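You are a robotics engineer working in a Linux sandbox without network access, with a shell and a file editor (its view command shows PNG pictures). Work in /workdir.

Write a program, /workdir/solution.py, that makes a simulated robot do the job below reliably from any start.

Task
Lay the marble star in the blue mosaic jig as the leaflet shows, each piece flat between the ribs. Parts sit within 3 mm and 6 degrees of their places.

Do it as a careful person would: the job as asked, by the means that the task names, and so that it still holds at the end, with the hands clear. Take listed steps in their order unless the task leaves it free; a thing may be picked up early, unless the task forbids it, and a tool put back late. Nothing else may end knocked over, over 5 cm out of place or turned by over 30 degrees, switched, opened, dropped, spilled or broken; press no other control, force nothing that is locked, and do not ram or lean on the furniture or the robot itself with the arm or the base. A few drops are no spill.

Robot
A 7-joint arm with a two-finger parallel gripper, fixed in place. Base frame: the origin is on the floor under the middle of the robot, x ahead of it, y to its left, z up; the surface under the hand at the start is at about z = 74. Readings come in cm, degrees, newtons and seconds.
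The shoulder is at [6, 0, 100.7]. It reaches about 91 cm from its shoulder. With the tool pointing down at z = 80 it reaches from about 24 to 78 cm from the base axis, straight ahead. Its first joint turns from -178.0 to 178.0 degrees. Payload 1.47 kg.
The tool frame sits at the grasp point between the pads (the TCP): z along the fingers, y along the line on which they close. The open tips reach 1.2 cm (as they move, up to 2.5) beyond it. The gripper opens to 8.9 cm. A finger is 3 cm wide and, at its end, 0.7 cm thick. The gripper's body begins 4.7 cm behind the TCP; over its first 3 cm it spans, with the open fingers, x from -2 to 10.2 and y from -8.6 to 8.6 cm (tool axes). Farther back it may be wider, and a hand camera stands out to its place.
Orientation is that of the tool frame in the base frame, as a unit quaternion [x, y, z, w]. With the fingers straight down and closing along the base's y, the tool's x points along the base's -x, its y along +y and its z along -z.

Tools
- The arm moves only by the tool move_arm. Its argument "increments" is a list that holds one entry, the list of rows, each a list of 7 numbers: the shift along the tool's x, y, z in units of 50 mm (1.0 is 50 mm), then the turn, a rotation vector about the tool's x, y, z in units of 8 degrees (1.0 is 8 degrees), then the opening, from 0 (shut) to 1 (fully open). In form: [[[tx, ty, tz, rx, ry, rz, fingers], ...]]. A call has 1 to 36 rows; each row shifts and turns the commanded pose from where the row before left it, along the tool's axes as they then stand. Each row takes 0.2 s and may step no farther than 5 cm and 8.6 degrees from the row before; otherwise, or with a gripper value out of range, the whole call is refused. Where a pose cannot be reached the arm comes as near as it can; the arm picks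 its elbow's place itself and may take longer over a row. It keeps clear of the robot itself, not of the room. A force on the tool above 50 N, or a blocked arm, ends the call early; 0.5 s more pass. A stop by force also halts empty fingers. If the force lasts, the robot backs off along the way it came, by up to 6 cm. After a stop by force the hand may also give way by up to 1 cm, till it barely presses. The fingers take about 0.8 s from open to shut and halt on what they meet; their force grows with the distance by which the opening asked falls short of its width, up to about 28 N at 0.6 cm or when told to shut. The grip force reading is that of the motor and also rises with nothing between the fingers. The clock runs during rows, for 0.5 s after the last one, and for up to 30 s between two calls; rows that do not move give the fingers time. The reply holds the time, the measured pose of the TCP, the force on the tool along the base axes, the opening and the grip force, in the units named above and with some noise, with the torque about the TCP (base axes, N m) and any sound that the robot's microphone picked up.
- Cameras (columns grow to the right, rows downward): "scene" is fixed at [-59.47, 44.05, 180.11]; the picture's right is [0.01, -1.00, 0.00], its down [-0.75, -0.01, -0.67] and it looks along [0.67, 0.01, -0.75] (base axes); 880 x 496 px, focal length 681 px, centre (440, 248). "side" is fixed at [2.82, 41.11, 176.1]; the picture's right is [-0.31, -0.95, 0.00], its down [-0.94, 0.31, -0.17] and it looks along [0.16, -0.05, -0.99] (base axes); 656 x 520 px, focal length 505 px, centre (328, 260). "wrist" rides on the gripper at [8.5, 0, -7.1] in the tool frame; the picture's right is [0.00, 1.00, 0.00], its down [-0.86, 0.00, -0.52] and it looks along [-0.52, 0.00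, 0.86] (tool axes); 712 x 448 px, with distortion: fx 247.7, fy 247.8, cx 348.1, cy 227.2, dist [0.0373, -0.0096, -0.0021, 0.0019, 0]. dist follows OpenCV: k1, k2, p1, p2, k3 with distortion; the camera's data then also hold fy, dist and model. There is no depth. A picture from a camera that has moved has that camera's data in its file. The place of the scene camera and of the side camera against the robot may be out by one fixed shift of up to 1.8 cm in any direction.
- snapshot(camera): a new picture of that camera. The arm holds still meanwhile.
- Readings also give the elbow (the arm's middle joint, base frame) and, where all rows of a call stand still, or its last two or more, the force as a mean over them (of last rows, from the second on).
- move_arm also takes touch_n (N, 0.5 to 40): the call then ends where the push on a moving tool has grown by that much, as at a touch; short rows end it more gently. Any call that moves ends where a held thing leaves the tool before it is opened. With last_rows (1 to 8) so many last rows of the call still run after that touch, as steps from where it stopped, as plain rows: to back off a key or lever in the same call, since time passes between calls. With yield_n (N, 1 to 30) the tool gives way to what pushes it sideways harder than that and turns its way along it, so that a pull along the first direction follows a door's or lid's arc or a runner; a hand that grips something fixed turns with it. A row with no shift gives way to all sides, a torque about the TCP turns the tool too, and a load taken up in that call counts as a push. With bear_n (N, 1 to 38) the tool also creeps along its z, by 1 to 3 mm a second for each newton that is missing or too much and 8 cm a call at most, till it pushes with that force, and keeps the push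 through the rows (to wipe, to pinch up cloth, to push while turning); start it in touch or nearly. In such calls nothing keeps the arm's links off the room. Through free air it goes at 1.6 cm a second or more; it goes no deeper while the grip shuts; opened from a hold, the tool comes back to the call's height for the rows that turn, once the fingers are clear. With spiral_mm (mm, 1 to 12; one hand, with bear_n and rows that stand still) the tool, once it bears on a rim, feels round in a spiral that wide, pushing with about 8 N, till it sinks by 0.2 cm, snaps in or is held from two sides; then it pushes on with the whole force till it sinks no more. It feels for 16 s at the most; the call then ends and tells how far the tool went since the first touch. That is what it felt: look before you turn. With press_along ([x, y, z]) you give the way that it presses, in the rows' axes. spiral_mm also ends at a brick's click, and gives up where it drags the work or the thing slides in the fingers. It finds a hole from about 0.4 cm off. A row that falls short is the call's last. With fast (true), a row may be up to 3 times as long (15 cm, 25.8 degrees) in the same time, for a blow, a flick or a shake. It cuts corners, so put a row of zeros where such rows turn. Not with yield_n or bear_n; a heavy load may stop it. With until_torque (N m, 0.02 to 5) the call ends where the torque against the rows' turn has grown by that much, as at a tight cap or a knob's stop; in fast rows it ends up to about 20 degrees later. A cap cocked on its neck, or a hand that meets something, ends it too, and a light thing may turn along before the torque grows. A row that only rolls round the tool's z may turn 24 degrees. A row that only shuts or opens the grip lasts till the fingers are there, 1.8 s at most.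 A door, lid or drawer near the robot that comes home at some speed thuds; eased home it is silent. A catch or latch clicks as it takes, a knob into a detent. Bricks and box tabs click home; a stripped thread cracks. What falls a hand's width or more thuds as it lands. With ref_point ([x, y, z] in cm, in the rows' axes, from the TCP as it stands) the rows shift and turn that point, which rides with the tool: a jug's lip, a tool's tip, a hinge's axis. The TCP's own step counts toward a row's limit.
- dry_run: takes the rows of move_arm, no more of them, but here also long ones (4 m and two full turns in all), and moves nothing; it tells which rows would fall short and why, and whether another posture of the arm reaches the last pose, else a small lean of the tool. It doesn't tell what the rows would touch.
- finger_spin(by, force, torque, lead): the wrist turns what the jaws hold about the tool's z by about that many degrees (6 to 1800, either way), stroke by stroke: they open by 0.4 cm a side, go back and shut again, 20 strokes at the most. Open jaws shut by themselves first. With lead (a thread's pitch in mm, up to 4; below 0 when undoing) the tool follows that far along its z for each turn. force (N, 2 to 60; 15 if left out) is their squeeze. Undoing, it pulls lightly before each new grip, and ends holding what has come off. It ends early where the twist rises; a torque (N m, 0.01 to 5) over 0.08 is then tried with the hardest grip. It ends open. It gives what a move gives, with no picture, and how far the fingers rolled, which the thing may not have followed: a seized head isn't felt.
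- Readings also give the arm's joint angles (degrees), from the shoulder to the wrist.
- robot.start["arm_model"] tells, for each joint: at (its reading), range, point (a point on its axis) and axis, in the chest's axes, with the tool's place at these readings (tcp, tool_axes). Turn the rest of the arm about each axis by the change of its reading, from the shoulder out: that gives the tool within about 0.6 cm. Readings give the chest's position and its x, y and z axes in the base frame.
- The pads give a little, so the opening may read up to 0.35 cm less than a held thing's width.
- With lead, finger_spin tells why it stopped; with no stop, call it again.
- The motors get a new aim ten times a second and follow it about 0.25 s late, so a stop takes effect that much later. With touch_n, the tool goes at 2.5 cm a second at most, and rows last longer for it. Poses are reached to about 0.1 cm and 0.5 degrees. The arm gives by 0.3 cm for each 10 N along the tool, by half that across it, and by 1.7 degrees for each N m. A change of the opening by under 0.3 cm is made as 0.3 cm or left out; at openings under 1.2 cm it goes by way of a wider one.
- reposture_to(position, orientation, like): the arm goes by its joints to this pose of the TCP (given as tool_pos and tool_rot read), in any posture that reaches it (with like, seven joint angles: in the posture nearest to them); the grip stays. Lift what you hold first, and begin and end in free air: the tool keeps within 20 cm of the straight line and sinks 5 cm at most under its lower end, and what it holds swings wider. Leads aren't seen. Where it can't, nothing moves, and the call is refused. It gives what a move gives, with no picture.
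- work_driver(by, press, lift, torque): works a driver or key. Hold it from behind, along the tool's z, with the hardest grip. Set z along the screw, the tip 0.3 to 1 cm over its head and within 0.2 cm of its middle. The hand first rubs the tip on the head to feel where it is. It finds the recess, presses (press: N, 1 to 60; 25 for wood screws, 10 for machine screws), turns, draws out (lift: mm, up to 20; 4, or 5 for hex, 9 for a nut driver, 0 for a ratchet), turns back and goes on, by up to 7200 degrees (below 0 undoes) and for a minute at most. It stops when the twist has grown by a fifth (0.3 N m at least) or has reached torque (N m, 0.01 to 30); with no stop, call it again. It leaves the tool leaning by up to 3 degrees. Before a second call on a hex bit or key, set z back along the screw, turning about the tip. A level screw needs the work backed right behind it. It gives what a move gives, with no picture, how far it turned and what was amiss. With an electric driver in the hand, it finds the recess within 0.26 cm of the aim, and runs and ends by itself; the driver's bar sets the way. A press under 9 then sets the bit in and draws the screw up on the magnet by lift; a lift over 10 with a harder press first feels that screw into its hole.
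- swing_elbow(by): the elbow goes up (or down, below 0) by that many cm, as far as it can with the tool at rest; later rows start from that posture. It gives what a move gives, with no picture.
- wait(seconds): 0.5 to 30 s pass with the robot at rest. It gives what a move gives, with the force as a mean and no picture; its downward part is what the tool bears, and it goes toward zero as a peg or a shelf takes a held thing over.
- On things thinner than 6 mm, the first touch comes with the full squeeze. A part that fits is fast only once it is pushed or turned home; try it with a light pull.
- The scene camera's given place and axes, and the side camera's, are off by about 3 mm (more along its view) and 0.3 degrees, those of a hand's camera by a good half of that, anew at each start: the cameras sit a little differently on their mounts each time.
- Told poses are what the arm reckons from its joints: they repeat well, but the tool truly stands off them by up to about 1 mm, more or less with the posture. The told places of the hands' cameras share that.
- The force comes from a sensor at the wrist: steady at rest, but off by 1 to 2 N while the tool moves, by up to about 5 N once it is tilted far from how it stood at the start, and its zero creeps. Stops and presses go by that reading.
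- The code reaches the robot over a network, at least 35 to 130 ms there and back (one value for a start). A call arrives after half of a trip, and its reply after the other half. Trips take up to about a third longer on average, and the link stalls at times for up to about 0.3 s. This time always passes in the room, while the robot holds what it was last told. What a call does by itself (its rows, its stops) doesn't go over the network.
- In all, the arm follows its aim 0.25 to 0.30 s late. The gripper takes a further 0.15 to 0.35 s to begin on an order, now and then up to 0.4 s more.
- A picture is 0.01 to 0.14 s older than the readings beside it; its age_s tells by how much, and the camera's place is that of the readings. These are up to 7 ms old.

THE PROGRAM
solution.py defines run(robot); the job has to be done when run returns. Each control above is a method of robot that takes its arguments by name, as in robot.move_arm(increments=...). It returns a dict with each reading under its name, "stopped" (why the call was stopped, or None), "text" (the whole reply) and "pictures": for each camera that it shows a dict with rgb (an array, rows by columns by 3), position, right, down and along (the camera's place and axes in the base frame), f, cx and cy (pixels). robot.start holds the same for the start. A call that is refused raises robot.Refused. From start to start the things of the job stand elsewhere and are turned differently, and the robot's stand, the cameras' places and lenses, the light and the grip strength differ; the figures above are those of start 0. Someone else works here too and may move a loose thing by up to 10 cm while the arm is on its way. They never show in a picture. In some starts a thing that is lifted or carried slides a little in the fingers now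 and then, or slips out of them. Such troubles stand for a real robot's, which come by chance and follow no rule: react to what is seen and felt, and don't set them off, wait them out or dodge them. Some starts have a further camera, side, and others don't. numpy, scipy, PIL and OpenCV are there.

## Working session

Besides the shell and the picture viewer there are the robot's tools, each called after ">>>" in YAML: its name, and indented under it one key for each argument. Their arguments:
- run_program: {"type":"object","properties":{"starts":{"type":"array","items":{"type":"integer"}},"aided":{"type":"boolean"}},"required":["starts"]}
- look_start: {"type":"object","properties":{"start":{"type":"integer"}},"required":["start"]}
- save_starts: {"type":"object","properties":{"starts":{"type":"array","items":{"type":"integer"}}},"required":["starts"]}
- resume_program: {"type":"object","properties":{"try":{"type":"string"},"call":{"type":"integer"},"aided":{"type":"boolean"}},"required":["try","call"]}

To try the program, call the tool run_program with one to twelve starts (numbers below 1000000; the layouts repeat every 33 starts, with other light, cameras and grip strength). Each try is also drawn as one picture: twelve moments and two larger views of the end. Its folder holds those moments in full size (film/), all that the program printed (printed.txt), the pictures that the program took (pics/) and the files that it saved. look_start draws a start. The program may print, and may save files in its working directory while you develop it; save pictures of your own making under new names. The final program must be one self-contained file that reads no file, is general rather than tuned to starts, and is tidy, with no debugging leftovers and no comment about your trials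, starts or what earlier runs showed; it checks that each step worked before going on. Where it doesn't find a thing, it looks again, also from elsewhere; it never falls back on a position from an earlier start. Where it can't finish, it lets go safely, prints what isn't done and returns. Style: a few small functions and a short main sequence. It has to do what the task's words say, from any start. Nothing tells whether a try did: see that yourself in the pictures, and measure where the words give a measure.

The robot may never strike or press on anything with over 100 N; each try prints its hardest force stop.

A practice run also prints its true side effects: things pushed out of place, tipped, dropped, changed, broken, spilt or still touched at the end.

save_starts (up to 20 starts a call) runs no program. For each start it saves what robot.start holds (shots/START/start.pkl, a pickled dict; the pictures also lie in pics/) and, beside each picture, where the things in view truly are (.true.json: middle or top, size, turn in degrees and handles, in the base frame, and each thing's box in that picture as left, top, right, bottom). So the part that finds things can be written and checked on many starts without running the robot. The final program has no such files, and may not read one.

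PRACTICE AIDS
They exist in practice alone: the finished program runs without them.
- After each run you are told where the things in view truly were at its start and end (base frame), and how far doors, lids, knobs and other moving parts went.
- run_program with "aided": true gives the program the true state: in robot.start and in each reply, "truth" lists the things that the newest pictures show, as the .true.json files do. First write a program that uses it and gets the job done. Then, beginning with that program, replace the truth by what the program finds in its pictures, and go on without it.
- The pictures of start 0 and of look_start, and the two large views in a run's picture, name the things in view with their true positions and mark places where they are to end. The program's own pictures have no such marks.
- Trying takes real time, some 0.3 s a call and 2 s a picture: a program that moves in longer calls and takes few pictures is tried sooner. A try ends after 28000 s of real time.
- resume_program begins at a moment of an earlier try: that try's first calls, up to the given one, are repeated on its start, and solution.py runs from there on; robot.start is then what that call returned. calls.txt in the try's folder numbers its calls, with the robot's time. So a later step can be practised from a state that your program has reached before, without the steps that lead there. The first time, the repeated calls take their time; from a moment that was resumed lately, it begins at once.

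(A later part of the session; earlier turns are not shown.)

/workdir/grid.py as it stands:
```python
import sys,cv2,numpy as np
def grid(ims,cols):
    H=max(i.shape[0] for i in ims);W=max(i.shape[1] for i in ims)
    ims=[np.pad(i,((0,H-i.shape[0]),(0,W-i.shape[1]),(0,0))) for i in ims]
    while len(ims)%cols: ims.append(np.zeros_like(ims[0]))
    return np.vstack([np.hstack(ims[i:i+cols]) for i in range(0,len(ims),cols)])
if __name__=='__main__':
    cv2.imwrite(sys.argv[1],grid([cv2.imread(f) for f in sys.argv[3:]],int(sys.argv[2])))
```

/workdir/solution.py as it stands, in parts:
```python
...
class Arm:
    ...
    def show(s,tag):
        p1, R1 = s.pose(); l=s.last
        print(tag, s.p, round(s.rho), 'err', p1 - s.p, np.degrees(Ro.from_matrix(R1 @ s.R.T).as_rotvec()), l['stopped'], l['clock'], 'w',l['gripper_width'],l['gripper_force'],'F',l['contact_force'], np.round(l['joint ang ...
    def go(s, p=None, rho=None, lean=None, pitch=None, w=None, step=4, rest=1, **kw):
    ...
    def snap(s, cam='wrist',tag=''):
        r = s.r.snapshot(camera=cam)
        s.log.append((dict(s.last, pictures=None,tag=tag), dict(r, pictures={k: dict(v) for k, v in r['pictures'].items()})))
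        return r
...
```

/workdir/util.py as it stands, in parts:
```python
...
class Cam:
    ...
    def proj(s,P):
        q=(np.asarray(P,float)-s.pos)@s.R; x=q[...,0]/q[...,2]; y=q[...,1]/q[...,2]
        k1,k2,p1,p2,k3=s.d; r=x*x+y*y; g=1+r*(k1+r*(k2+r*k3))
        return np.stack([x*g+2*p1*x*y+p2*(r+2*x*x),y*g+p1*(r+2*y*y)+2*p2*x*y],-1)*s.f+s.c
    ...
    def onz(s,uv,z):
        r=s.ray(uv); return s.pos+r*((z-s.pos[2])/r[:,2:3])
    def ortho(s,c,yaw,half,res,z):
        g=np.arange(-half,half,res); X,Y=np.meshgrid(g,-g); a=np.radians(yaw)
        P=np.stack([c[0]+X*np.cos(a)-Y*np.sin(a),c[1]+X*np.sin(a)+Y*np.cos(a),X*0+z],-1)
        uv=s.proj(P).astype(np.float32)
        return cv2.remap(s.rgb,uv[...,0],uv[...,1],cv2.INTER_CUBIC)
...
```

View /workdir/v/a.png

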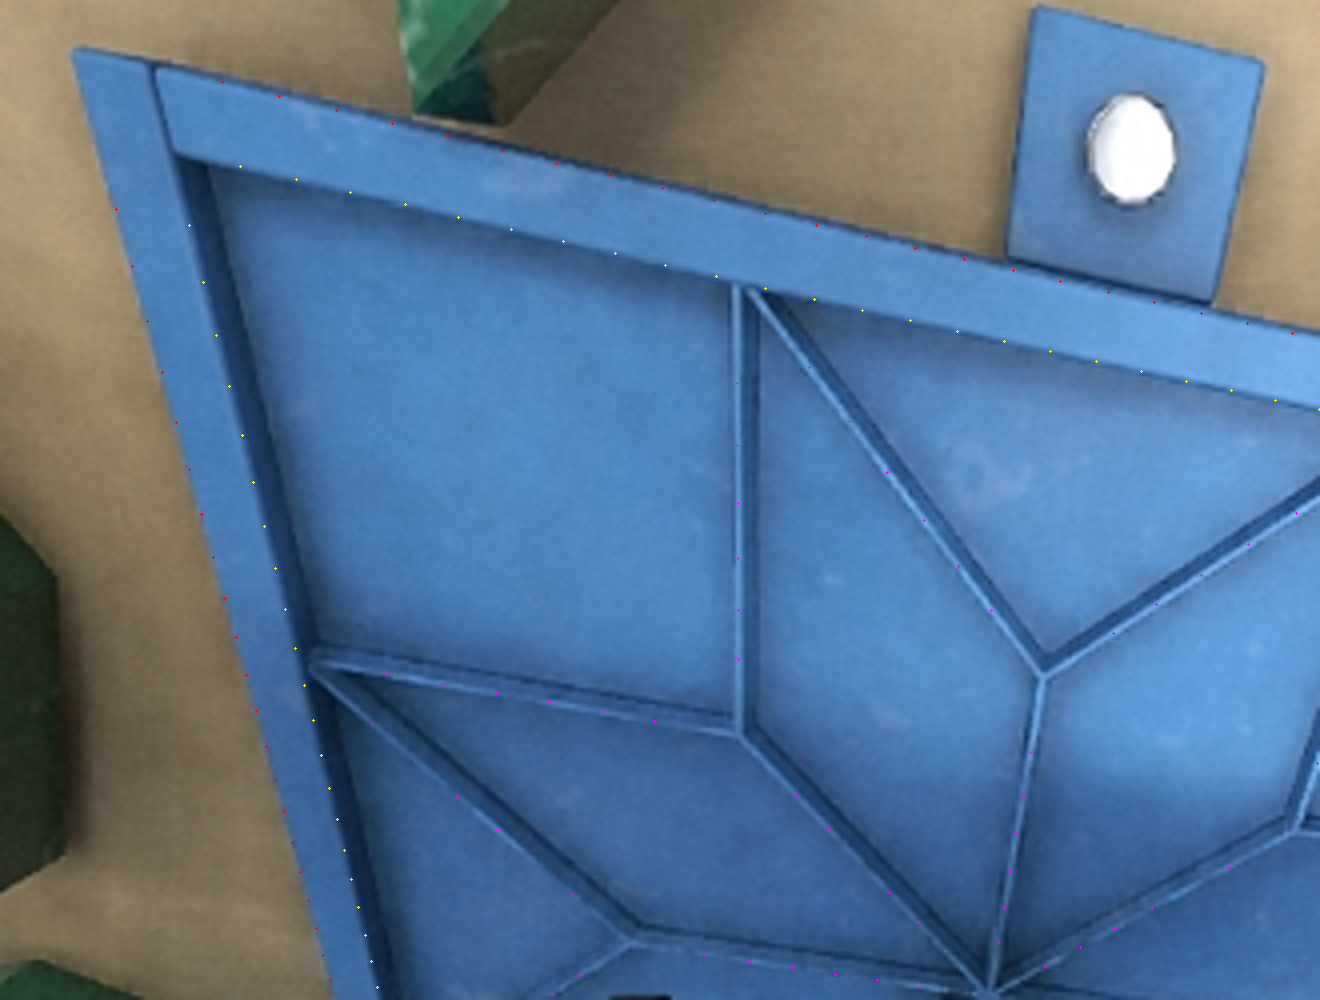

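```bash
cd /workdir; mkdir -p src; cat > src/a_head.py <<'E'
"""Lay the marble star in the blue jig: green diamonds, red diamonds, white triangles, black squares.

Lengths are in cm, angles in degrees, forces in N. Poses are 4 x 4 matrices in the base frame.
"""
from dataclasses import dataclass

import cv2
import numpy as np
from scipy.ndimage import gaussian_filter1d, map_coordinates
from scipy.optimize import least_squares
from scipy.spatial.transform import Rotation

TABLE = 74.0
THICK = 1.8                      # of every piece
STAR = 5.4                       # edge of the star, along the middle of a rib
RIM_IN, RIM_OUT = 9.13, 9.79     # half widths of the jig's rim
FLOOR, RIB, RIM = 0.8, 1.15, 1.2  # heights in the jig, over the table
FULL_OPEN = 8.89


# ---------------------------------------------------------------- geometry

def wrap(angle, period=360.0):
    return (angle + period / 2) % period - period / 2


def unit(angle):
    return np.array([np.cos(np.radians(angle)), np.sin(np.radians(angle)), 0.0])


def frame(xyz=(0, 0, 0), yaw=0.0, pitch=0.0, roll=0.0):
    pose = np.eye(4)
    pose[:3, :3] = Rotation.from_euler("ZYX", [yaw, pitch, roll], degrees=True).as_matrix()
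    pose[:3, 3] = xyz
    return pose


def nudged(pose, step):
    """The pose shifted by step[:3] and turned by step[3:], both along its own axes."""
    change = frame(step[:3])
    change[:3, :3] = Rotation.from_rotvec(step[3:], degrees=True).as_matrix()
    return pose @ change


def apply(pose, points):
    return np.asarray(points, float) @ pose[:3, :3].T + pose[:3, 3]


def yaw_of(pose):
    return np.degrees(np.arctan2(pose[1, 0], pose[0, 0]))


def tilt_of(pose):
    return np.degrees(np.arccos(min(1.0, abs(pose[2, 2]))))


def flat_distance(a, b):
    return np.hypot(a[0] - b[0], a[1] - b[1])

E
cat > src/b_view.py <<'E'

# ---------------------------------------------------------------- pictures

class View:
    """A picture with its camera; mount corrects the told place of the camera."""

    def __init__(self, picture, mount=np.zeros(6)):
        self.rgb = np.float32(picture["rgb"])
        u, _, vt = np.linalg.svd(np.array([picture[k] for k in ("right", "down", "along")]).T)
        self.told = frame(picture["position"])
        self.told[:3, :3] = u @ vt
        self.pose = nudged(self.told, mount)
        self.focal = np.array([picture["f"], picture.get("fy", picture["f"])])
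        self.centre = np.array([picture["cx"], picture["cy"]])
        self.dist = np.array(picture.get("dist", np.zeros(5)), float)
        self.clear = np.zeros(self.rgb.shape[:2], np.uint8)
        self.clear[3:-3, 3:-3] = 1

    def project(self, points, pose=None):
        pose = self.pose if pose is None else pose
        q = (points - pose[:3, 3]) @ pose[:3, :3]
        depth = np.maximum(q[..., 2], 1e-3)
        x, y = np.clip(q[..., 0] / depth, -2, 2), np.clip(q[..., 1] / depth, -2, 2)
        k1, k2, p1, p2, k3 = self.dist
        r = x * x + y * y
        gain = 1 + r * (k1 + r * (k2 + r * k3))
        return self.centre + self.focal * np.stack(
            [x * gain + 2 * p1 * x * y + p2 * (r + 2 * x * x),
             y * gain + p1 * (r + 2 * y * y) + 2 * p2 * x * y], -1)

    def sample(self, pixels):
        """Colours at the pixels (rows x columns x 2), and where they show the room."""
        pixels = np.float32(pixels)
        return (cv2.remap(self.rgb, pixels, None, cv2.INTER_CUBIC),
                cv2.remap(self.clear, pixels, None, cv2.INTER_NEAREST) > 0)

    def from_above(self, grid, z):
        """The picture redrawn on a level grid at height z."""
        return self.sample(self.project(np.dstack([grid, np.full(grid.shape[:2], z)])))

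    def profiles(self, points, normals, offsets):
        """Colours across edges: gives the pixels, their normals, the colours and which are usable."""
        at = self.project(points)
        along = self.project(points + 0.01 * np.cross(normals, [0, 0, 1])) - at
        along /= np.linalg.norm(along, axis=1, keepdims=True) + 1e-9
        across = along[:, ::-1] * [-1, 1]
        across *= np.sign(np.sum((self.project(points + 0.01 * normals) - at) * across, 1))[:, None]
        line = at[:, None] + offsets[:, None] * across[:, None]
        colours, clear = zip(*(self.sample(line + k * along[:, None]) for k in (-1.5, -0.5, 0.5, 1.5)))
        return at, across, np.mean(colours, 0), np.all(clear, (0, 2))


def level_grid(centre, half, step):
    ticks = np.arange(-half, half + step / 2, step)
    return np.dstack(np.meshgrid(centre[0] + ticks, centre[1] + ticks))


def is_blue(rgb):
    r, g, b = np.moveaxis(rgb, -1, 0)
    return (r < 0.62 * b) & (g < 0.92 * b) & (g > 1.15 * r) & (b > 45)


def peaks(score, offsets):
    """For each row of the score: the offset of its peak, and its height (0 where it has none)."""
    rows, best = np.arange(len(score)), score.argmax(1)
    k = best.clip(1, len(offsets) - 2)
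    a, b, c = score[rows, k - 1], score[rows, k], score[rows, k + 1]
    shift = np.clip((a - c) / (2 * (a - 2 * b + c) - 1e-9), -1, 1)
    return offsets[k] + shift * (offsets[1] - offsets[0]), np.where(best == k, b, 0)


# ---------------------------------------------------------------- the jig

def spot_jig(view, centre, half):
    """Rough pose of the blue square in a view, and how much of it shows."""
    step = 0.3
    grid = level_grid(centre, half, step)
    rgb, clear = view.from_above(grid, TABLE + RIM)
    blue = np.float32(is_blue(rgb) & clear)
    local = level_grid((0, 0), 17, step)
    best = (0.0, None)
    for yaw in np.arange(-45, 45, 1.5):
        side = np.abs(local @ frame(yaw=yaw)[:2, :2]).max(2)
        inside, ring = side < RIM_OUT, (side >= RIM_OUT) & (side < RIM_OUT + 2)
        score = cv2.filter2D(blue, -1, np.float32(1.0 * inside - ring) / inside.sum(), borderType=cv2.BORDER_CONSTANT)
        k = np.unravel_index(score.argmax(), score.shape)
        if score[k] > best[0]:
            best = (score[k], frame([*grid[k], TABLE], yaw))
    return best


def jig_edges():
    """Points and normals in the jig's frame: outer rim edge (sort 0), inner rim edge (1), ribs (2)."""
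    rows = []
    for angle in range(0, 360, 90):
        out = unit(angle)
        for t in np.linspace(-8.5, 8.5, 25):
            rows.append((out * RIM_OUT + t * unit(angle + 90) + [0, 0, RIM], out, 0))
            rows.append((out * RIM_IN + t * unit(angle + 90) + [0, 0, RIM], -out, 1))
    for angle in range(0, 360, 45):
        for start, way in ((0, angle), (1, angle + 45), (1, angle - 45)):
            for t in np.linspace(0.2, 0.8, 5):
                rows.append((STAR * (start * unit(angle) + t * unit(way)) + [0, 0, RIB], unit(way + 90), 2))
    return [np.array(column) for column in zip(*rows)]


def match_jig(view, jig, search):
    """Finds the jig's edges near where they should be: (jig points, pixels, pixel normals)."""
    points, normals, sort = jig_edges()
    offsets = np.arange(-search - 2, search + 2.1, 0.25)
    at, across, colours, clear = view.profiles(apply(jig, points), normals @ jig[:3, :3].T, offsets)
    grey = np.log(colours.mean(2) + 10)
    slope = gaussian_filter1d(grey, 2, axis=1, order=1) * 4
    ridge = -gaussian_filter1d(grey, 3, axis=1, order=2) * 16
    score = np.choose(sort[:, None], [np.abs(slope), -slope, ridge])
    shift, strength = peaks(score[:, 8:-8], offsets[8:-8])
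    good = clear & (strength > 0.02) & is_blue(np.where(sort[:, None] == 0, colours[:, 0], colours.mean(1)))
    return points[good], (at + shift[:, None] * across)[good], across[good]


def calibrate(views, jig):
    """Fits the jig's pose and the hand camera's mount together; also gives the misfit in pixels."""
    def moved(x):
        return nudged(jig, [x[6], x[7], 0, 0, 0, x[8]])

    def misfit(x):
        parts = [np.sum((view.project(apply(moved(x), points), nudged(view.told, x[:6])) - pixels) * across, 1)
                 for view, (points, pixels, across) in zip(views, matches)]
        return np.concatenate(parts + [x[:6]])

    x = np.zeros(9)
    for search in (7, 5, 3, 2, 1.5):
        for view in views:
            view.pose = nudged(view.told, x[:6])
        matches = [match_jig(view, moved(x), search) for view in views]
        fit = least_squares(misfit, x, loss="soft_l1", f_scale=0.3)
        x = fit.x
    found = np.sum(np.abs(fit.fun) < 0.5) / (len(views) * len(jig_edges()[0]))
    return moved(x), x[:6], found

E
cat > src/c_arm.py <<'E'

# ---------------------------------------------------------------- the arm

def tip_length(width):
    """How far the finger tips reach beyond the TCP; they swing out on links as the gripper shuts."""
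    return np.sqrt(5.5 ** 2 - (3.55 - (FULL_OPEN - width) / 2) ** 2) - 3.0


class Arm:
    """Moves the hand through stances: x, y, z, turn and lean.

    Turn is the direction of the hand's camera, counted from straight out from the shoulder; it is
    near the last joint's angle and so must not wrap. Lean tips the fingers away from the shoulder.
    """

    def __init__(self, robot):
        self.robot = robot
        self.reading = robot.start
        self.shoulder = np.add(robot.start["chest position"], robot.start["arm_model"]["point"][1])
        self.mount = np.zeros(6)
        self.width = FULL_OPEN
        self.aim = self.pose
        self.stance = np.r_[self.place, wrap(yaw_of(self.aim) - self.bearing(self.place)), 0.0]

    @property
    def place(self):
        return np.array(self.reading["tool_pos"], float)

    @property
    def pose(self):
        pose = frame(self.place)
        pose[:3, :3] = Rotation.from_quat(self.reading["tool_rot"]).as_matrix()
        return pose

    def bearing(self, point):
        return np.degrees(np.arctan2(point[1] - self.shoulder[1], point[0] - self.shoulder[0]))

    def pose_at(self, stance):
        return frame(stance[:3], self.bearing(stance), -stance[4]) @ frame(yaw=stance[3], roll=180)

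    def row(self, a, b):
        step = np.linalg.inv(a) @ b
        turn = Rotation.from_matrix(step[:3, :3]).as_rotvec(degrees=True)
        return [float(v) for v in (*step[:3, 3] / 5, *turn / 8, self.width / FULL_OPEN)]

    def go(self, *stances, width=None, step=4.0, rest=1, **options):
        """Goes through the stances; tells whether it got there without a stop."""
        self.width = self.width if width is None else width
        path = [self.stance]
        for goal in np.array(stances, float).reshape(-1, 5):
            start = path[-1]
            swing = np.abs(goal - start)[3:].sum() + 1.3 * abs(self.bearing(goal) - self.bearing(start))
            count = int(np.ceil(max(np.linalg.norm((goal - start)[:3]) / step, swing / 7.5, 1)))
            path += list(np.linspace(start, goal, count + 1)[1:])
        path = path[1:] + [path[-1]] * rest
        for first in range(0, len(path), 36):
            part = path[first:first + 36]
            poses = [self.aim] + [self.pose_at(s) for s in part]
            rows = [self.row(a, b) for a, b in zip(poses, poses[1:])]
            self.reading = self.robot.move_arm(increments=[rows], **options)
            self.stance, self.aim = part[-1], poses[-1]
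            if self.reading["stopped"]:
                near = min(part, key=lambda s: np.linalg.norm(self.pose_at(s) - self.pose))
                self.stance = np.r_[self.place, near[3:]]
                self.aim = self.pose_at(self.stance)
                return False
        return True

    def shift(self, by, **options):
        return self.go(self.stance + np.r_[by, 0, 0], **options)

    def look(self, camera="wrist"):
        picture = self.robot.snapshot(camera=camera)["pictures"][camera]
        return View(picture, self.mount) if camera == "wrist" else View(picture)

E
cat > src/z_dev.py <<'E'

import pickle as _pickle, time as _time
np.set_printoptions(precision=2,suppress=True,linewidth=200)
class _Spy:
    def __init__(s, robot):
        s.r=robot; s.start=robot.start; s.Refused=robot.Refused; s.log=[]; s.last=robot.start; s.tag=None; s.n=0
    def __getattr__(s, name):
        f=getattr(s.r,name)
        def call(**kw):
            r=f(**kw); s.n+=1
            if name=='snapshot':
                p=dict(r['pictures'][kw['camera']]); p['rgb']=cv2.imencode('.png',np.asarray(p['rgb']))[1]
                s.log.append(dict(n=s.n,tag=s.tag,camera=kw['camera'],picture=p,truth=r.get('truth'),reading={k:v for k,v in s.last.items() if k not in('pictures','truth','text')}))
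            elif 'tool_pos' in r:
                s.last=r
                s.calls.write(f"{s.n} {name} {r['clock']} {r['tool_pos']} w{r['gripper_width']} g{r['gripper_force']} F{r['contact_force']} {np.round(r['joint angles']).astype(int)} {r['stopped'] or ''} {[l for l in r['text'].splitlines() if 'sound' in l or 'hear' in l or 'short' in l] or ''}\n")
            return r
        return call
_run=run
def run(robot):
    global SPY
    SPY=_Spy(robot); SPY.calls=open('moves.txt','w'); t=_time.time()
    import sys,io,builtins
    out=open('out.txt','w')
    globals()['print']=lambda *a,**k: (builtins.print(f'[{SPY.n}]',*a,**k,file=out),out.flush())
    try: _run(SPY)
    finally:
        _pickle.dump(SPY.log,open('log.pkl','wb')); SPY.calls.close(); print('real s',round(_time.time()-t))
E
cat > src/x_exp1.py <<'E'
def cells(jig):
    out={}
    out['green']=[jig@frame(unit(a)*4.989+[0,0,FLOOR+THICK],a) for a in (22.5,112.5,202.5,292.5)]
    out['red']=[jig@frame(unit(a)*4.989+[0,0,FLOOR+THICK],a) for a in (67.5,157.5,247.5,337.5)]
    out['white']=[jig@frame(unit(a)*7.35+[0,0,FLOOR+THICK],a+180) for a in (0,90,180,270)]
    out['black']=[jig@frame(unit(a+45)*9.218+[0,0,FLOOR+THICK],a) for a in (0,90,180,270)]
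    return out
def press(arm,z0,label):
    s=arm.stance.copy(); s[2]=z0-1.0
    arm.go(s,step=0.1,touch_n=3); z1=arm.place[2]
    arm.shift([0,0,-0.12],rest=3); print(label,'w',arm.reading['gripper_width'],'stop',z1,'pressed',arm.place[2],'tip at',round(arm.place[2]-tip_length(arm.reading['gripper_width']),3),arm.reading['contact_force'])
def run(robot):
    arm=Arm(robot); T=robot.start['truth']
    sc,jig=spot_jig(View(robot.start['pictures']['scene']),(35,15),60); print(sc,jig[:2,3],yaw_of(jig))
    c=jig[:2,3]; views=[]
    arm.go([*c,95,110,0]); sc,jig=spot_jig(arm.look(),c,20); print(sc,jig[:2,3],yaw_of(jig)); c=jig[:2,3]
    for turn,z in ((135,86),(45,82),(-45,86),(-135,82)):
        arm.go([*c,z,turn,0]); robot.tag='jig'; views.append(arm.look())
    jig,arm.mount,found=calibrate(views,jig); print(jig[:2,3],yaw_of(jig),arm.mount,found)
    _pickle.dump((jig,arm.mount),open('cal.pkl','wb'))
    C=cells(jig); q=C['black'][2]
    for w in (0,3.0):
        arm.go([*q[:2,3],79,wrap(yaw_of(q)-arm.bearing(q[:,3]),90)-90,0],width=w,rest=4); arm.shift([0,0,-1.3]); press(arm,77.3,'floor'); arm.shift([0,0,2])
    arm.go([*c,79,-90,0],width=0,rest=4); arm.shift([0,0,-1]); press(arm,77.6,'hub'); arm.shift([0,0,5])
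    depths=iter([1.0,0.6,0.4,0.3, 0.6,0.5,0.4,0.3, 0.6,0.5,0.4,0.3, 0.6,0.5,0.4,0.3])
    for col,W,heads,sym in (('green',3.42,(22.5,-22.5,202.5,157.5),180),('red',3.42,(22.5,-22.5,202.5,157.5),180),('white',3.34,(90,-90),360),('black',5.0,(0,90,180,270),90)):
        for t,cell in zip([t for t in T if t['name'].startswith(col)],C[col]):
            i=T.index(t); d=next(depths); p=np.array(t['centre']); yaw=t['yaw']
            near=lambda p: min((u for u in robot.log[-1]['truth'] if u['name']==t['name']),key=lambda u:flat_distance(u['centre'],p))
            if flat_distance(p,arm.shoulder)>71:
                u=unit(arm.bearing(p)); lean=15; zt=u*np.sin(np.radians(lean))-[0,0,np.cos(np.radians(lean))]
                top=np.r_[p[:2],75.8]-zt*2.45
                arm.go([*top+[0,0,5],-90,lean],width=0,rest=4); arm.shift([0,0,-4.3]); press(arm,top[2],'drag'); arm.shift([0,0,-0.06])
                for k in range(3): arm.shift(-u*2,step=0.7); print(' drag',arm.place,arm.reading['contact_force'])
                arm.shift([0,0,5]); robot.tag='drag'; arm.look(); t2=near(p-u*6); print('dragged',p,yaw,t2['centre'],t2['yaw']); p=np.array(t2['centre']); yaw=t2['yaw']
                if flat_distance(p,arm.shoulder)>71: continue
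            h=min(heads,key=lambda h:abs(abs(wrap(yaw+h-arm.bearing(p)))-125)); turn=wrap(yaw+h-arm.bearing(p))
            zg=TABLE+THICK-d+tip_length(W)
            arm.go([*p[:2],zg+5,turn,0],width=W+1.4); robot.tag=('hover',col); arm.look()
            t2=near(p); p=np.array(t2['centre']); turn+=wrap(t2['yaw']-yaw,sym)
            arm.go([*p[:2],zg+5,turn,0],[*p[:2],zg,turn,0],step=2); robot.tag=('low',col); arm.look()
            arm.go(width=W-0.8,rest=4); r=arm.reading; robot.tag=('grip',col); arm.look()
            ok=arm.shift([0,0,3.5],step=1.5); robot.tag=('lift',col); arm.look(); t2=near(p)
            print(col,'d',d,'grip',r['gripper_width'],r['gripper_force'],r['contact_force'],'lift',ok,arm.reading['gripper_width'],np.array(t2['centre'])-arm.place,t2['tilt'],wrap(t2['yaw']+h-yaw_of(arm.pose),sym).round(1))
            if not ok or arm.reading['gripper_width']<W-0.5: arm.go(width=W+1.4); continue
            turns=[wrap(yaw_of(cell)+h+k-arm.bearing(cell[:,3])) for k in range(0,360,sym)]
            turn2=min(turns,key=lambda a:abs(a-turn))
            ok=arm.go([*cell[:2,3],zg+3.5,turn2,0]); robot.tag=('over',col); arm.look(); t2=near(cell[:,3])
            print('   over',ok,np.array(t2['centre'])-arm.place,t2['tilt'])
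            arm.go([*cell[:2,3],TABLE+FLOOR+THICK+tip_length(W)+0.4,turn2,0],step=1.5); robot.tag=('pre',col); arm.look()
            press(arm,TABLE+FLOOR+THICK+tip_length(W)-(d if col=='green' else 0),'   place'); arm.shift([0,0,0.15])
            arm.go(width=W+0.5,rest=3); arm.shift([0,0,3],step=1.5); robot.tag=('done',col); arm.look(); t2=near(cell[:,3])
            print('   done',(np.array(t2['centre'])-cell[:3,3]),wrap(t2['yaw']-yaw_of(cell),sym).round(1),t2['tilt'],t2['foot_top_z'])
    arm.go([*c,90,90,0],width=FULL_OPEN); robot.tag='end'; arm.look()
E
cat src/a_head.py src/b_view.py src/c_arm.py src/x_exp1.py src/z_dev.py > solution.py
python3 - <<'E'
import sys; sys.path.insert(0,'/workdir')
from solution import *
import pickle,time
for i in range(33):
    s=pickle.load(open(f'shots/{i}/start.pkl','rb')); t=time.time()
    o=[]
    for c in ('scene','side'):
        sc,j=spot_jig(View(s['pictures'][c]),(35,15),60); o+= [round(float(sc),2),j[:2,3],round(yaw_of(j))]
    print(i,*o,round(np.hypot(j[0,3]-6,j[1,3])),round(time.time()-t,1))
E
```

```text
0 0.94 [33.5 47.7] -45 0.97 [33.5 46.2] -45 54 0.7
1 0.92 [40.7 45.9] -45 0.97 [39.8 45.3] -45 57 0.7
2 0.88 [40.4 45.9] -45 0.21 [33.5 49.8] 0 57 0.7
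3 0.96 [50.6 -0.6] 0 0.95 [51.2 -0.6] 0 45 0.7
4 0.96 [32.  45.9] -45 0.96 [31.7 46.2] -45 53 0.7
5 0.97 [32.  47.4] -45 0.96 [32.6 46.8] -45 54 0.7
6 0.94 [36.5 49.2] -45 0.96 [36.8 49.5] 44 58 0.7
7 0.94 [54.8 15. ] -2 0.12 [85.4 31.8] -2 86 0.7
8 0.98 [36.2 41.7] -45 0.17 [31.4 30.6] 0 40 0.7
9 0.93 [38.  39.6] -45 0.96 [38.6 39. ] -45 51 0.7
10 0.92 [56.  19.2] -2 0.95 [55.4 21.6] -2 54 0.7
11 0.89 [54.2 13.8] 0 0.97 [54.8 14.4] 0 51 0.7
12 0.95 [51.2 18.6] -2 0.13 [49.1 18. ] -14 47 0.7
13 0.94 [50.   4.2] 2 0.88 [49.7  3.6] 0 44 0.7
14 0.93 [56.6 19.5] -2 0.97 [56.  19.2] 0 54 0.7
15 0.92 [54.8 15. ] 2 0.58 [56.  14.7] 0 52 0.7
16 0.93 [54.2 18.6] -2 0.96 [55.1 19.5] 0 53 0.7
17 0.94 [55.7 13.8] 2 0.97 [55.7 13.8] 0 52 0.7
18 0.95 [43.7 41.4] -45 0.57 [43.1 42. ] -44 56 0.7
19 0.95 [51.2  4.2] -2 0.21 [64.4  2.1] 24 58 0.7
20 0.96 [34.7 49.2] -45 0.96 [35.  49.8] -45 58 0.7
21 0.94 [28.1 50.1] -45 0.97 [28.7 49.5] -45 54 0.7
22 0.92 [38.6 47.1] -45 0.98 [39.2 45.3] -45 56 0.7
23 0.93 [61.4 10.5] -2 0.97 [60.5 10.8] 0 56 0.7
24 0.87 [50.6  3.3] 2 0.95 [50.3  4.5] -2 45 0.7
25 0.95 [50.9 -0.9] -2 0.97 [50.9 -0.3] 0 45 0.7
26 0.91 [55.4 11.1] -2 0.97 [55.7 10.5] 0 51 0.7
27 0.93 [51.2 19.8] -2 0.94 [50.9 19.2] 0 49 0.7
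28 0.97 [32.3 46.8] -45 0.37 [29.3 48.9] -44 54 0.7
29 0.91 [40.1 37.8] -45 0.97 [39.2 37.5] -45 50 0.7
30 0.95 [41.9 43.2] -45 0.96 [42.8 43.5] -45 57 0.7
31 0.94 [33.2 54. ] -45 0.96 [32.6 54. ] -45 60 0.7
32 0.94 [51.2  3.6] 2 0.97 [50.6  3.3] 0 45 0.7
```

>>> run_program:
  starts: [0]
  aided: true

```text
start 0: the program ran to its end; ended at 350 s after 258 calls; force stops 0; side effects: none; picture: runs/005_start0/film.png
truly, at the start (base frame, cm): green marble diamond middle [11.3, 40.3, 74.9], turned 146.0 degrees; red marble diamond middle [16.5, 58.8, 74.9], turned 132.0 degrees; green marble diamond middle [40.2, 33.0, 74.9], turned 51.0 degrees; red marble diamond middle [49.6, 45.4, 74.9], turned 125.0 degrees; green marble diamond middle [46.7, 38.6, 74.9], turned 134.0 degrees; red marble diamond middle [28.2, 24.1, 74.9], turned 49.0 degrees; green marble diamond middle [26.0, 32.5, 74.9], turned -156.0 degrees; red marble diamond middle [15.2, 28.6, 74.9], turned 147.0 degrees; white marble triangle middle [12.4, 51.6, 74.9], turned -176.0 degrees; white marble triangle middle [33.3, 19.3, 74.9], turned 147.0 degrees; white marble triangle middle [35.2, 62.3, 74.9], turned 36.0 degrees; white marble triangle middle [64.1, 44.9, 74.9], turned 80.0 degrees; black marble square middle [-0.2, 55.0, 74.9], turned 154.0 degrees; black marble square middle [42.0, 22.1, 74.9], turned 120.0 degrees; black marble square middle [26.9, 59.5, 74.9], turned 105.0 degrees; black marble square middle [54.5, 30.6, 74.9], turned -56.0 degrees
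truly, at the end (base frame, cm): green marble diamond middle [37.0, 44.0, 75.7], turned 157.0 degrees; red marble diamond middle [37.1, 47.9, 75.7], turned -158.0 degrees; green marble diamond middle [34.4, 50.5, 75.7], turned 68.0 degrees; red marble diamond middle [30.6, 50.3, 75.7], turned 113.0 degrees; green marble diamond middle [47.0, 38.9, 74.9], turned 135.0 degrees; red marble diamond middle [27.8, 44.0, 75.7], turned -158.0 degrees; green marble diamond middle [26.1, 25.6, 74.9], turned -156.0 degrees; red marble diamond middle [34.3, 41.3, 75.7], turned 113.0 degrees; white marble triangle middle [41.9, 46.7, 76.3], turned 79.0 degrees; white marble triangle middle [37.6, 50.9, 77.5], turned -135.0 degrees; white marble triangle middle [26.5, 51.5, 76.5], turned -54.0 degrees; white marble triangle middle [64.1, 44.9, 74.9], turned 80.0 degrees; black marble square middle [0.8, 56.9, 74.9], turned 154.0 degrees; black marble square middle [41.3, 21.8, 74.9], turned 120.0 degrees; black marble square middle [26.9, 59.0, 74.9], turned 107.0 degrees; black marble square middle [53.1, 29.9, 74.9], turned -56.0 degrees
```

```bash
cd /workdir; R=runs/005_start0; cat $R/out.txt | sed 's/  */ /g' | cut -c1-200; grep -i -v "force on the tool changed" $R/moves.txt | grep -E "stop|\['" | cut -c1-330 | head
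```

```text
[0] 0.9446003 [33.5 47.7] -45.00000000000001
[2] 0.9640019 [32.4 45.7] -45.00000000000001
[10] [32.47 45.89] -45.579205836585295 [ 0.23 0.06 0.06 0.18 -0.21 0.68] 0.82265625
[14] floor w 0.0 stop 77.24 pressed 77.24 tip at 74.813 [0.4, -0.5, 2.7]
[19] floor w 3.0 stop 77.32 pressed 77.31 tip at 74.843 [0.0, -0.4, 2.5]
[24] hub w 0.0 stop 77.6 pressed 77.6 tip at 75.173 [-0.2, 0.0, 2.4]
[33] green d 1.0 grip 3.4 27.5 [0.2, 0.0, 0.3] lift True 3.4 [-0.04 0.13 -2.34] 0 -0.0
[35] over True [-0.11 0.13 -2.37] 0
[39] place w 3.4 stop 78.04 pressed 78.04 tip at 75.599 [0.5, -0.4, 2.6]
[43] done [-0.06 0.06 -0.9 ] 0.1 0 [74.8, 76.6]
[51] green d 0.6 grip 3.4 27.5 [0.2, -0.1, 0.0] lift True 3.4 [ 0.02 0.07 -2.73] 0 -0.1
[53] over True [ 0.01 0.03 -2.71] 0
[57] place w 3.4 stop 78.39 pressed 78.39 tip at 75.949 [-0.6, -0.3, 2.7]
[61] done [-0.03 0.02 -0.9 ] 0.1 0 [74.8, 76.6]
[70] green d 0.4 grip 2.6 0.1 [-0.4, -0.7, 4.3] lift True 2.6 [ 0.36 0.35 -6.59] 0 0.8
[79] green d 0.3 grip 2.6 0.1 [-1.1, 0.3, 5.1] lift True 2.6 [ 0.04 -0.2 -6.71] 0 -1.1
[88] red d 0.6 grip 3.4 27.5 [-0.1, -0.2, 0.2] lift True 3.4 [-0.08 0.05 -2.73] 0 -0.2
[90] over True [ 0.03 -0.05 -2.72] 0
[94] place w 3.4 stop 79.09 pressed 79.09 tip at 76.649 [-0.2, -0.3, 2.7]
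[98] done [ 0. 0.05 -0.9 ] 0.1 0 [74.8, 76.6]
[106] red d 0.5 grip 3.4 27.8 [0.1, -0.4, 0.6] lift True 3.4 [-0.03 -0.1 -2.93] 0 -0.3
[108] over True [ 0.07 -0.08 -2.86] 0
[112] place w 3.4 stop 79.06 pressed 79.06 tip at 76.619 [-0.3, 0.0, 2.7]
[116] done [-0.11 -0.02 -0.9 ] 1.1 0 [74.8, 76.6]
[124] red d 0.4 grip 3.4 27.2 [0.2, -0.2, 0.3] lift True 3.4 [-0.04 0.05 -2.89] 0 -0.1
[126] over True [-0.01 -0.04 -2.94] 0
[130] place w 3.4 stop 78.65 pressed 78.64 tip at 76.199 [-0.1, 0.0, 2.6]
[134] done [-0.04 -0.03 -0.9 ] 0.1 0 [74.8, 76.6]
[142] red d 0.3 grip 3.4 26.2 [-0.1, -0.2, 0.0] lift True 3.4 [-0.04 0.03 -3.05] 0 -0.1
[144] over True [ 0.04 0.01 -3.05] 0
[148] place w 3.4 stop 79.08 pressed 79.07 tip at 76.629 [0.0, -0.6, 2.3]
[152] done [-0.03 -0.06 -0.9 ] 1.1 0 [74.8, 76.6]
[160] white d 0.6 grip 3.32 27.6 [-0.1, 0.2, 0.5] lift True 3.32 [ 0.08 0.01 -2.72] 0 -0.1
[163] over True [ 0.06 0.02 -2.79] 0
[167] place w 3.32 stop 80.23 pressed 80.23 tip at 77.783 [1.2, 1.0, 3.0]
[171] done [ 0.09 -0.04 0.9 ] 0.6 0 [76.6, 78.4]
[180] white d 0.5 grip 3.32 27.2 [0.3, -0.4, 0.5] lift True 3.32 [ 0.04 -0.03 -2.87] 0 -0.2
[182] over True [ 0.02 -0.02 -2.87] 0
[186] place w 3.32 stop 80.39 pressed 80.39 tip at 77.943 [1.5, 0.9, 2.9]
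[190] done [-0.12 -0.14 0.9 ] 0.6 0 [76.6, 78.4]
[198] white d 0.4 grip 3.32 27.2 [0.4, 0.0, 0.1] lift True 3.32 [ 0. -0.02 -2.9 ] 0 -0.1
[200] over False [-0.06 -0.25 -3.95] 16
[204] place w 2.6 stop 80.49 pressed 80.47 tip at 77.985 [-0.8, 0.1, 3.7]
[208] done [-1.13 0.46 -0.1 ] -11.4 20 [74.4, 78.6]
[213] drag w 0.0 stop 77.2 pressed 77.12 tip at 74.693 [0.2, 0.1, 0.0]
[215] drag [61.31 40.13 77.04] [0.2, -0.2, -0.1]
[216] drag [59.58 39.02 77.03] [0.0, -0.1, 0.2]
[217] drag [57.86 37.97 76.95] [0.3, -0.1, 0.0]
[219] dragged [64.1 44.9 74.9] 80.0 [64.1, 44.9, 74.9] 80.0
[227] black d 0.6 grip 4.28 0.1 [0.6, 0.8, 1.4] lift True 4.24 [ 0.34 -0.95 -6.62] 0 5.5
[236] black d 0.5 grip 4.32 3.6 [3.4, 1.8, 13.4] lift True 4.16 [ 2.27 2.86 -5.77] 0 4.3
[246] black d 0.4 grip 4.28 1.9 [-0.8, 0.8, 9.5] lift True 4.2 [ 0.03 1.55 -6.12] 0 6.3
[255] black d 0.3 grip 4.32 2.0 [1.9, 0.9, 6.9] lift True 4.2 [ 0.95 3.44 -5.94] 0 4.3
[258] real s 252
199 move_arm 266.9 [28.36, 52.75, 81.35] w2.44 g0.0 F[0.0, 0.2, 0.6] [ 14  58  70  98 -59  69 -81] stopped in row 33: the held thing left the tool; the commanded pose is now the measured one 
224 move_arm 308.1 [0.52, 57.92, 78.04] w4.28 g0.1 F[0.6, 0.8, 1.4] [ 60  44  42 100 -37  51 150] stopped in row 4: the held thing left the tool; the commanded pose is now the measured one 
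```

```bash
cd /workdir; cat > dv.py <<'E'
import pickle,cv2,numpy as np,glob,importlib,sys,os
from grid import grid
np.set_printoptions(precision=2,suppress=True,linewidth=200)
def load(run):
    d=glob.glob(f'/workdir/runs/{run}*')[0]
    L=pickle.load(open(d+'/log.pkl','rb'))
    for e in L: e['picture']['rgb']=cv2.imdecode(e['picture']['rgb'],1)
    return L
def img(e,box=None,S=1):
    im=e['picture']['rgb'][:,:,::-1]
    if box: im=im[box[1]:box[3],box[0]:box[2]]
    im=cv2.resize(im,None,fx=S,fy=S,interpolation=cv2.INTER_CUBIC) if S!=1 else im.copy()
    cv2.putText(im,f"{e['n']} {e['tag'] or ''}",(3,14),0,0.45,(0,255,255),1)
    return im
def show(run,ns,cols=3,box=None,S=1,out='v/a.png'):
    L={e['n']:e for e in load(run)}
    cv2.imwrite(out,grid([img(L[n],box,S) for n in ns],cols))
E
python3 -c "
from dv import *
print([(e['n'],e['tag']) for e in load('005')][5:40])
show('005',[64,66,68,73,75,77,156,160,163,165,171,90],4,(200,120,500,380),1.25)"; sed -n '/^6[2-9] /p;/^7[0-9] /p' runs/005_start0/moves.txt | cut -c1-200; awk '{print $1, $(NF-6),$(NF-5),$(NF-4),$(NF-3),$(NF-2),$(NF-1),$NF}' runs/005_start0/moves.txt | sed -n '20~12p'
```

```text
[(27, ('hover', 'green')), (29, ('low', 'green')), (31, ('grip', 'green')), (33, ('lift', 'green')), (35, ('over', 'green')), (37, ('pre', 'green')), (43, ('done', 'green')), (45, ('hover', 'green')), (47, ('low', 'green')), (49, ('grip', 'green')), (51, ('lift', 'green')), (53, ('over', 'green')), (55, ('pre', 'green')), (61, ('done', 'green')), (64, ('hover', 'green')), (66, ('low', 'green')), (68, ('grip', 'green')), (70, ('lift', 'green')), (73, ('hover', 'green')), (75, ('low', 'green')), (77, ('grip', 'green')), (79, ('lift', 'green')), (82, ('hover', 'red')), (84, ('low', 'red')), (86, ('grip', 'red')), (88, ('lift',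 'red')), (90, ('over', 'red')), (92, ('pre', 'red')), (98, ('done', 'red')), (100, ('hover', 'red')), (102, ('low', 'red')), (104, ('grip', 'red')), (106, ('lift', 'red')), (108, ('over', 'red')), (110, ('pre', 'red'))]
62 move_arm 87.9 [45.72, 39.52, 82.89] w4.84 g0.0 F[0.3, 0.0, 0.0] [ 32  27  14 105  -8  49 -87]  
63 move_arm 89.3 [46.67, 38.59, 83.02] w4.84 g0.0 F[-0.3, 0.0, 0.0] [  28   28   17  105  -11   49 -106]  
65 move_arm 91.0 [46.72, 38.55, 77.98] w4.84 g0.1 F[0.2, 0.1, 0.1] [  30   32   15  106  -12   43 -106]  
67 move_arm 94.0 [46.81, 38.61, 78.28] w2.6 g0.1 F[-0.4, -0.7, 4.3] [  30   32   15  106  -12   43 -106]  
69 move_arm 95.5 [46.64, 38.55, 81.49] w2.6 g0.0 F[0.2, 0.0, 0.1] [  29   29   16  106  -10   47 -106]  
71 move_arm 96.8 [46.64, 38.55, 81.48] w4.8 g0.0 F[0.1, 0.0, 0.0] [  29   29   16  106  -10   47 -106]  
72 move_arm 98.9 [26.01, 32.34, 83.09] w4.8 g0.0 F[0.4, 0.2, 0.3] [  30   -4   29  146    3   38 -126]  
74 move_arm 100.6 [25.98, 32.42, 78.06] w4.8 g0.1 F[0.0, -0.1, 0.6] [  29    6   28  147   -5   28 -119]  
76 move_arm 102.7 [25.99, 32.51, 78.32] w2.6 g0.1 F[-1.1, 0.3, 5.1] [  29    5   28  147   -5   28 -120]  
78 move_arm 104.3 [25.96, 32.4, 81.61] w2.6 g0.1 F[0.0, -0.2, 0.2] [  29   -1   29  147    1   35 -124]  
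25 79 23 -20 114 11 46 82]
44 79 16 -35 126 14 42 141]
63 28 28 17 105 -11 49 -106]
85 76 38 5 96 -4 46 108]
105 53 41 -9 85 7 55 119]
125 70 17 -6 123 3 40 17]
145 64 21 -9 121 5 38 142]
164 12 29 42 116 -28 44 -153]
183 30 42 35 94 -28 54 121]
203 as far along as the tool got
216 14 46 26 94 -35 32 116]
237 -6 0 36 147 1 32 93]
257 -7 28 74 116 -32 59 -63]
```

View /workdir/v/a.png

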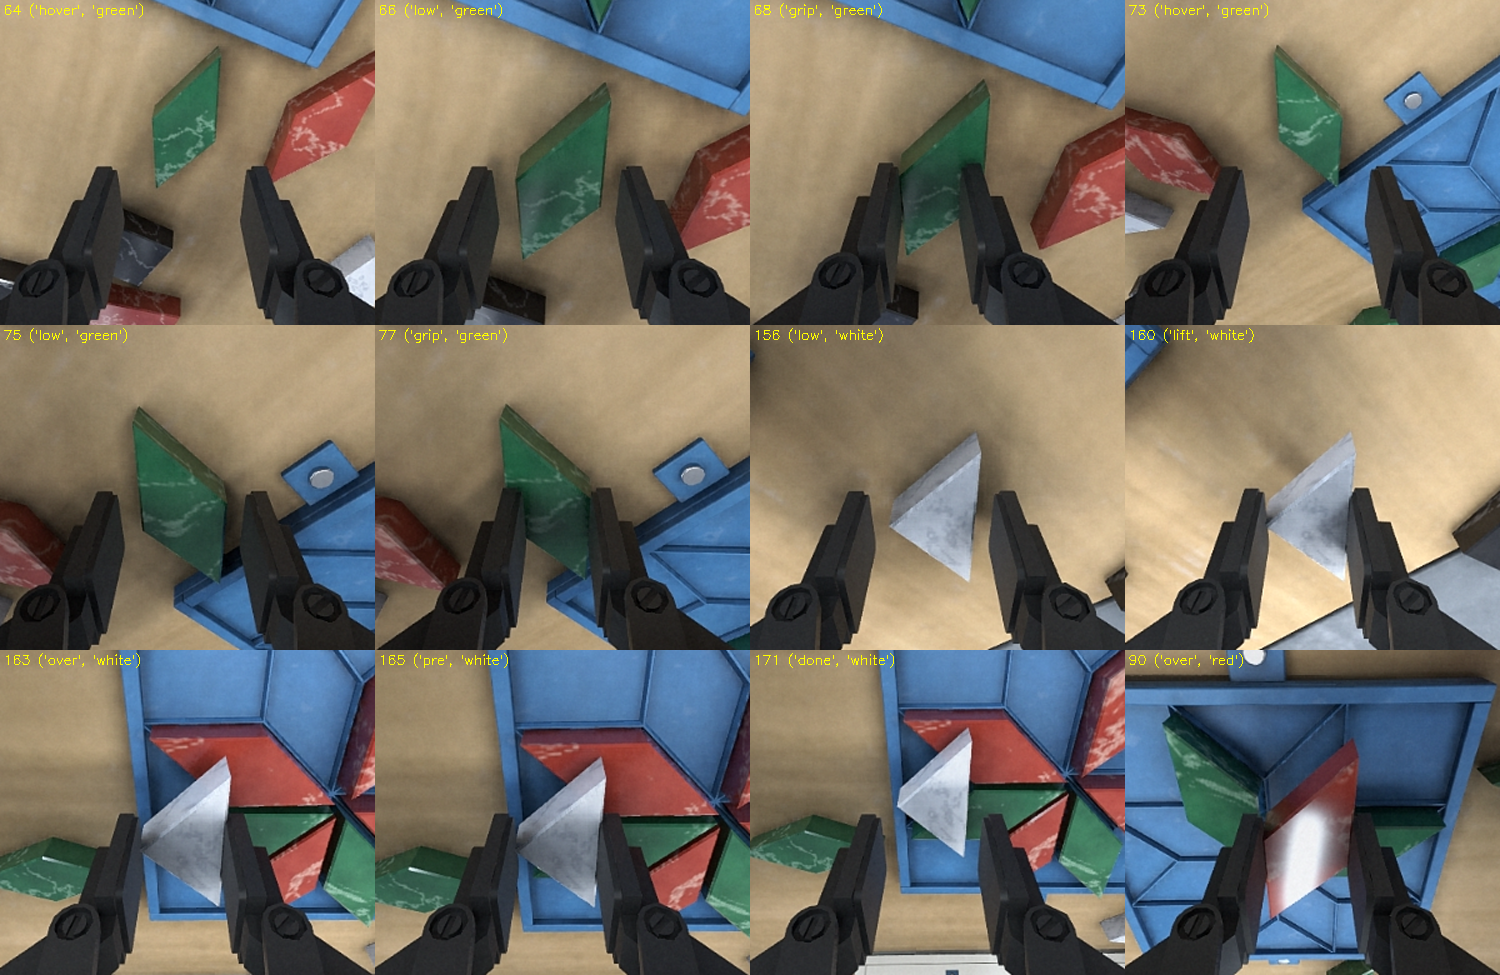

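```bash
cd /workdir; python3 - <<'E'
from util import *
from scipy.optimize import least_squares
from solution import frame,apply,unit,spot_jig,View,yaw_of,wrap
# leaflet corners picked in the scene pictures: BL, BR, TR, TL
D={0:[(264,276),(417,177),(366,50),(192,140)],2:[(150,314),(328,184),(243,37),(15,117)],4:[(479,166),(616,298),(706,175),(546,43)],5:[(546,190),(640,333),(760,228),(637,67)],9:[(540,181),(631,331),(781,181),(639,50)]}
for i,uv in D.items():
    c=Cam(start(i)['pictures']['scene']); uv=np.float64(uv); b=c.onz(uv[:2],74)
    def P(x):
        W,L,a=x[3:]; a=np.radians(a)
        return apply(frame([x[0],x[1],74],x[2]),[[0,W/2,0],[0,-W/2,0],[L*np.sin(a),-W/2,L*np.cos(a)],[L*np.sin(a),W/2,L*np.cos(a)]])
    d=b[0]-b[1]; r=least_squares(lambda x:(c.proj(P(x))-uv).ravel(),[*b.mean(0)[:2],np.degrees(np.arctan2(d[1],d[0]))-90,40,30,25])
    print(i,r.x,np.abs(r.fun).max().round(1))
ims=[]
for i in range(33):
    s=start(i); _,j=spot_jig(View(s['pictures']['scene']),(35,15),60); az=np.degrees(np.arctan2(j[1,3],j[0,3]-6)); y=az+wrap(yaw_of(j)-az,90)
    c=Cam(s['pictures']['side']); 
    if i in(2,7,8,12,19,28): c=Cam(s['pictures']['scene'])
    im=c.ortho(j[:3,3]+unit(y)*27+unit(y-90)*6,y-90,23,0.2,74)[:,:,::-1].copy(); cv2.putText(im,str(i),(5,225),0,0.6,(0,255,255),2); ims.append(im)
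cv2.imwrite('v/a.png',grid(ims,7))
E
```

```text
0 [42.12 65.39 45.18 41.91 30.21 28.22] 0.8
2 [53.18 66.22 45.98 42.86 31.19 29.9 ] 2.3
4 [52.97 57.08 48.45 42.25 30.08 28.27] 2.0
5 [49.93 59.68 49.68 40.02 31.52 27.6 ] 4.0
9 [49.33 56.77 42.95 42.82 30.7  30.63] 1.5
```

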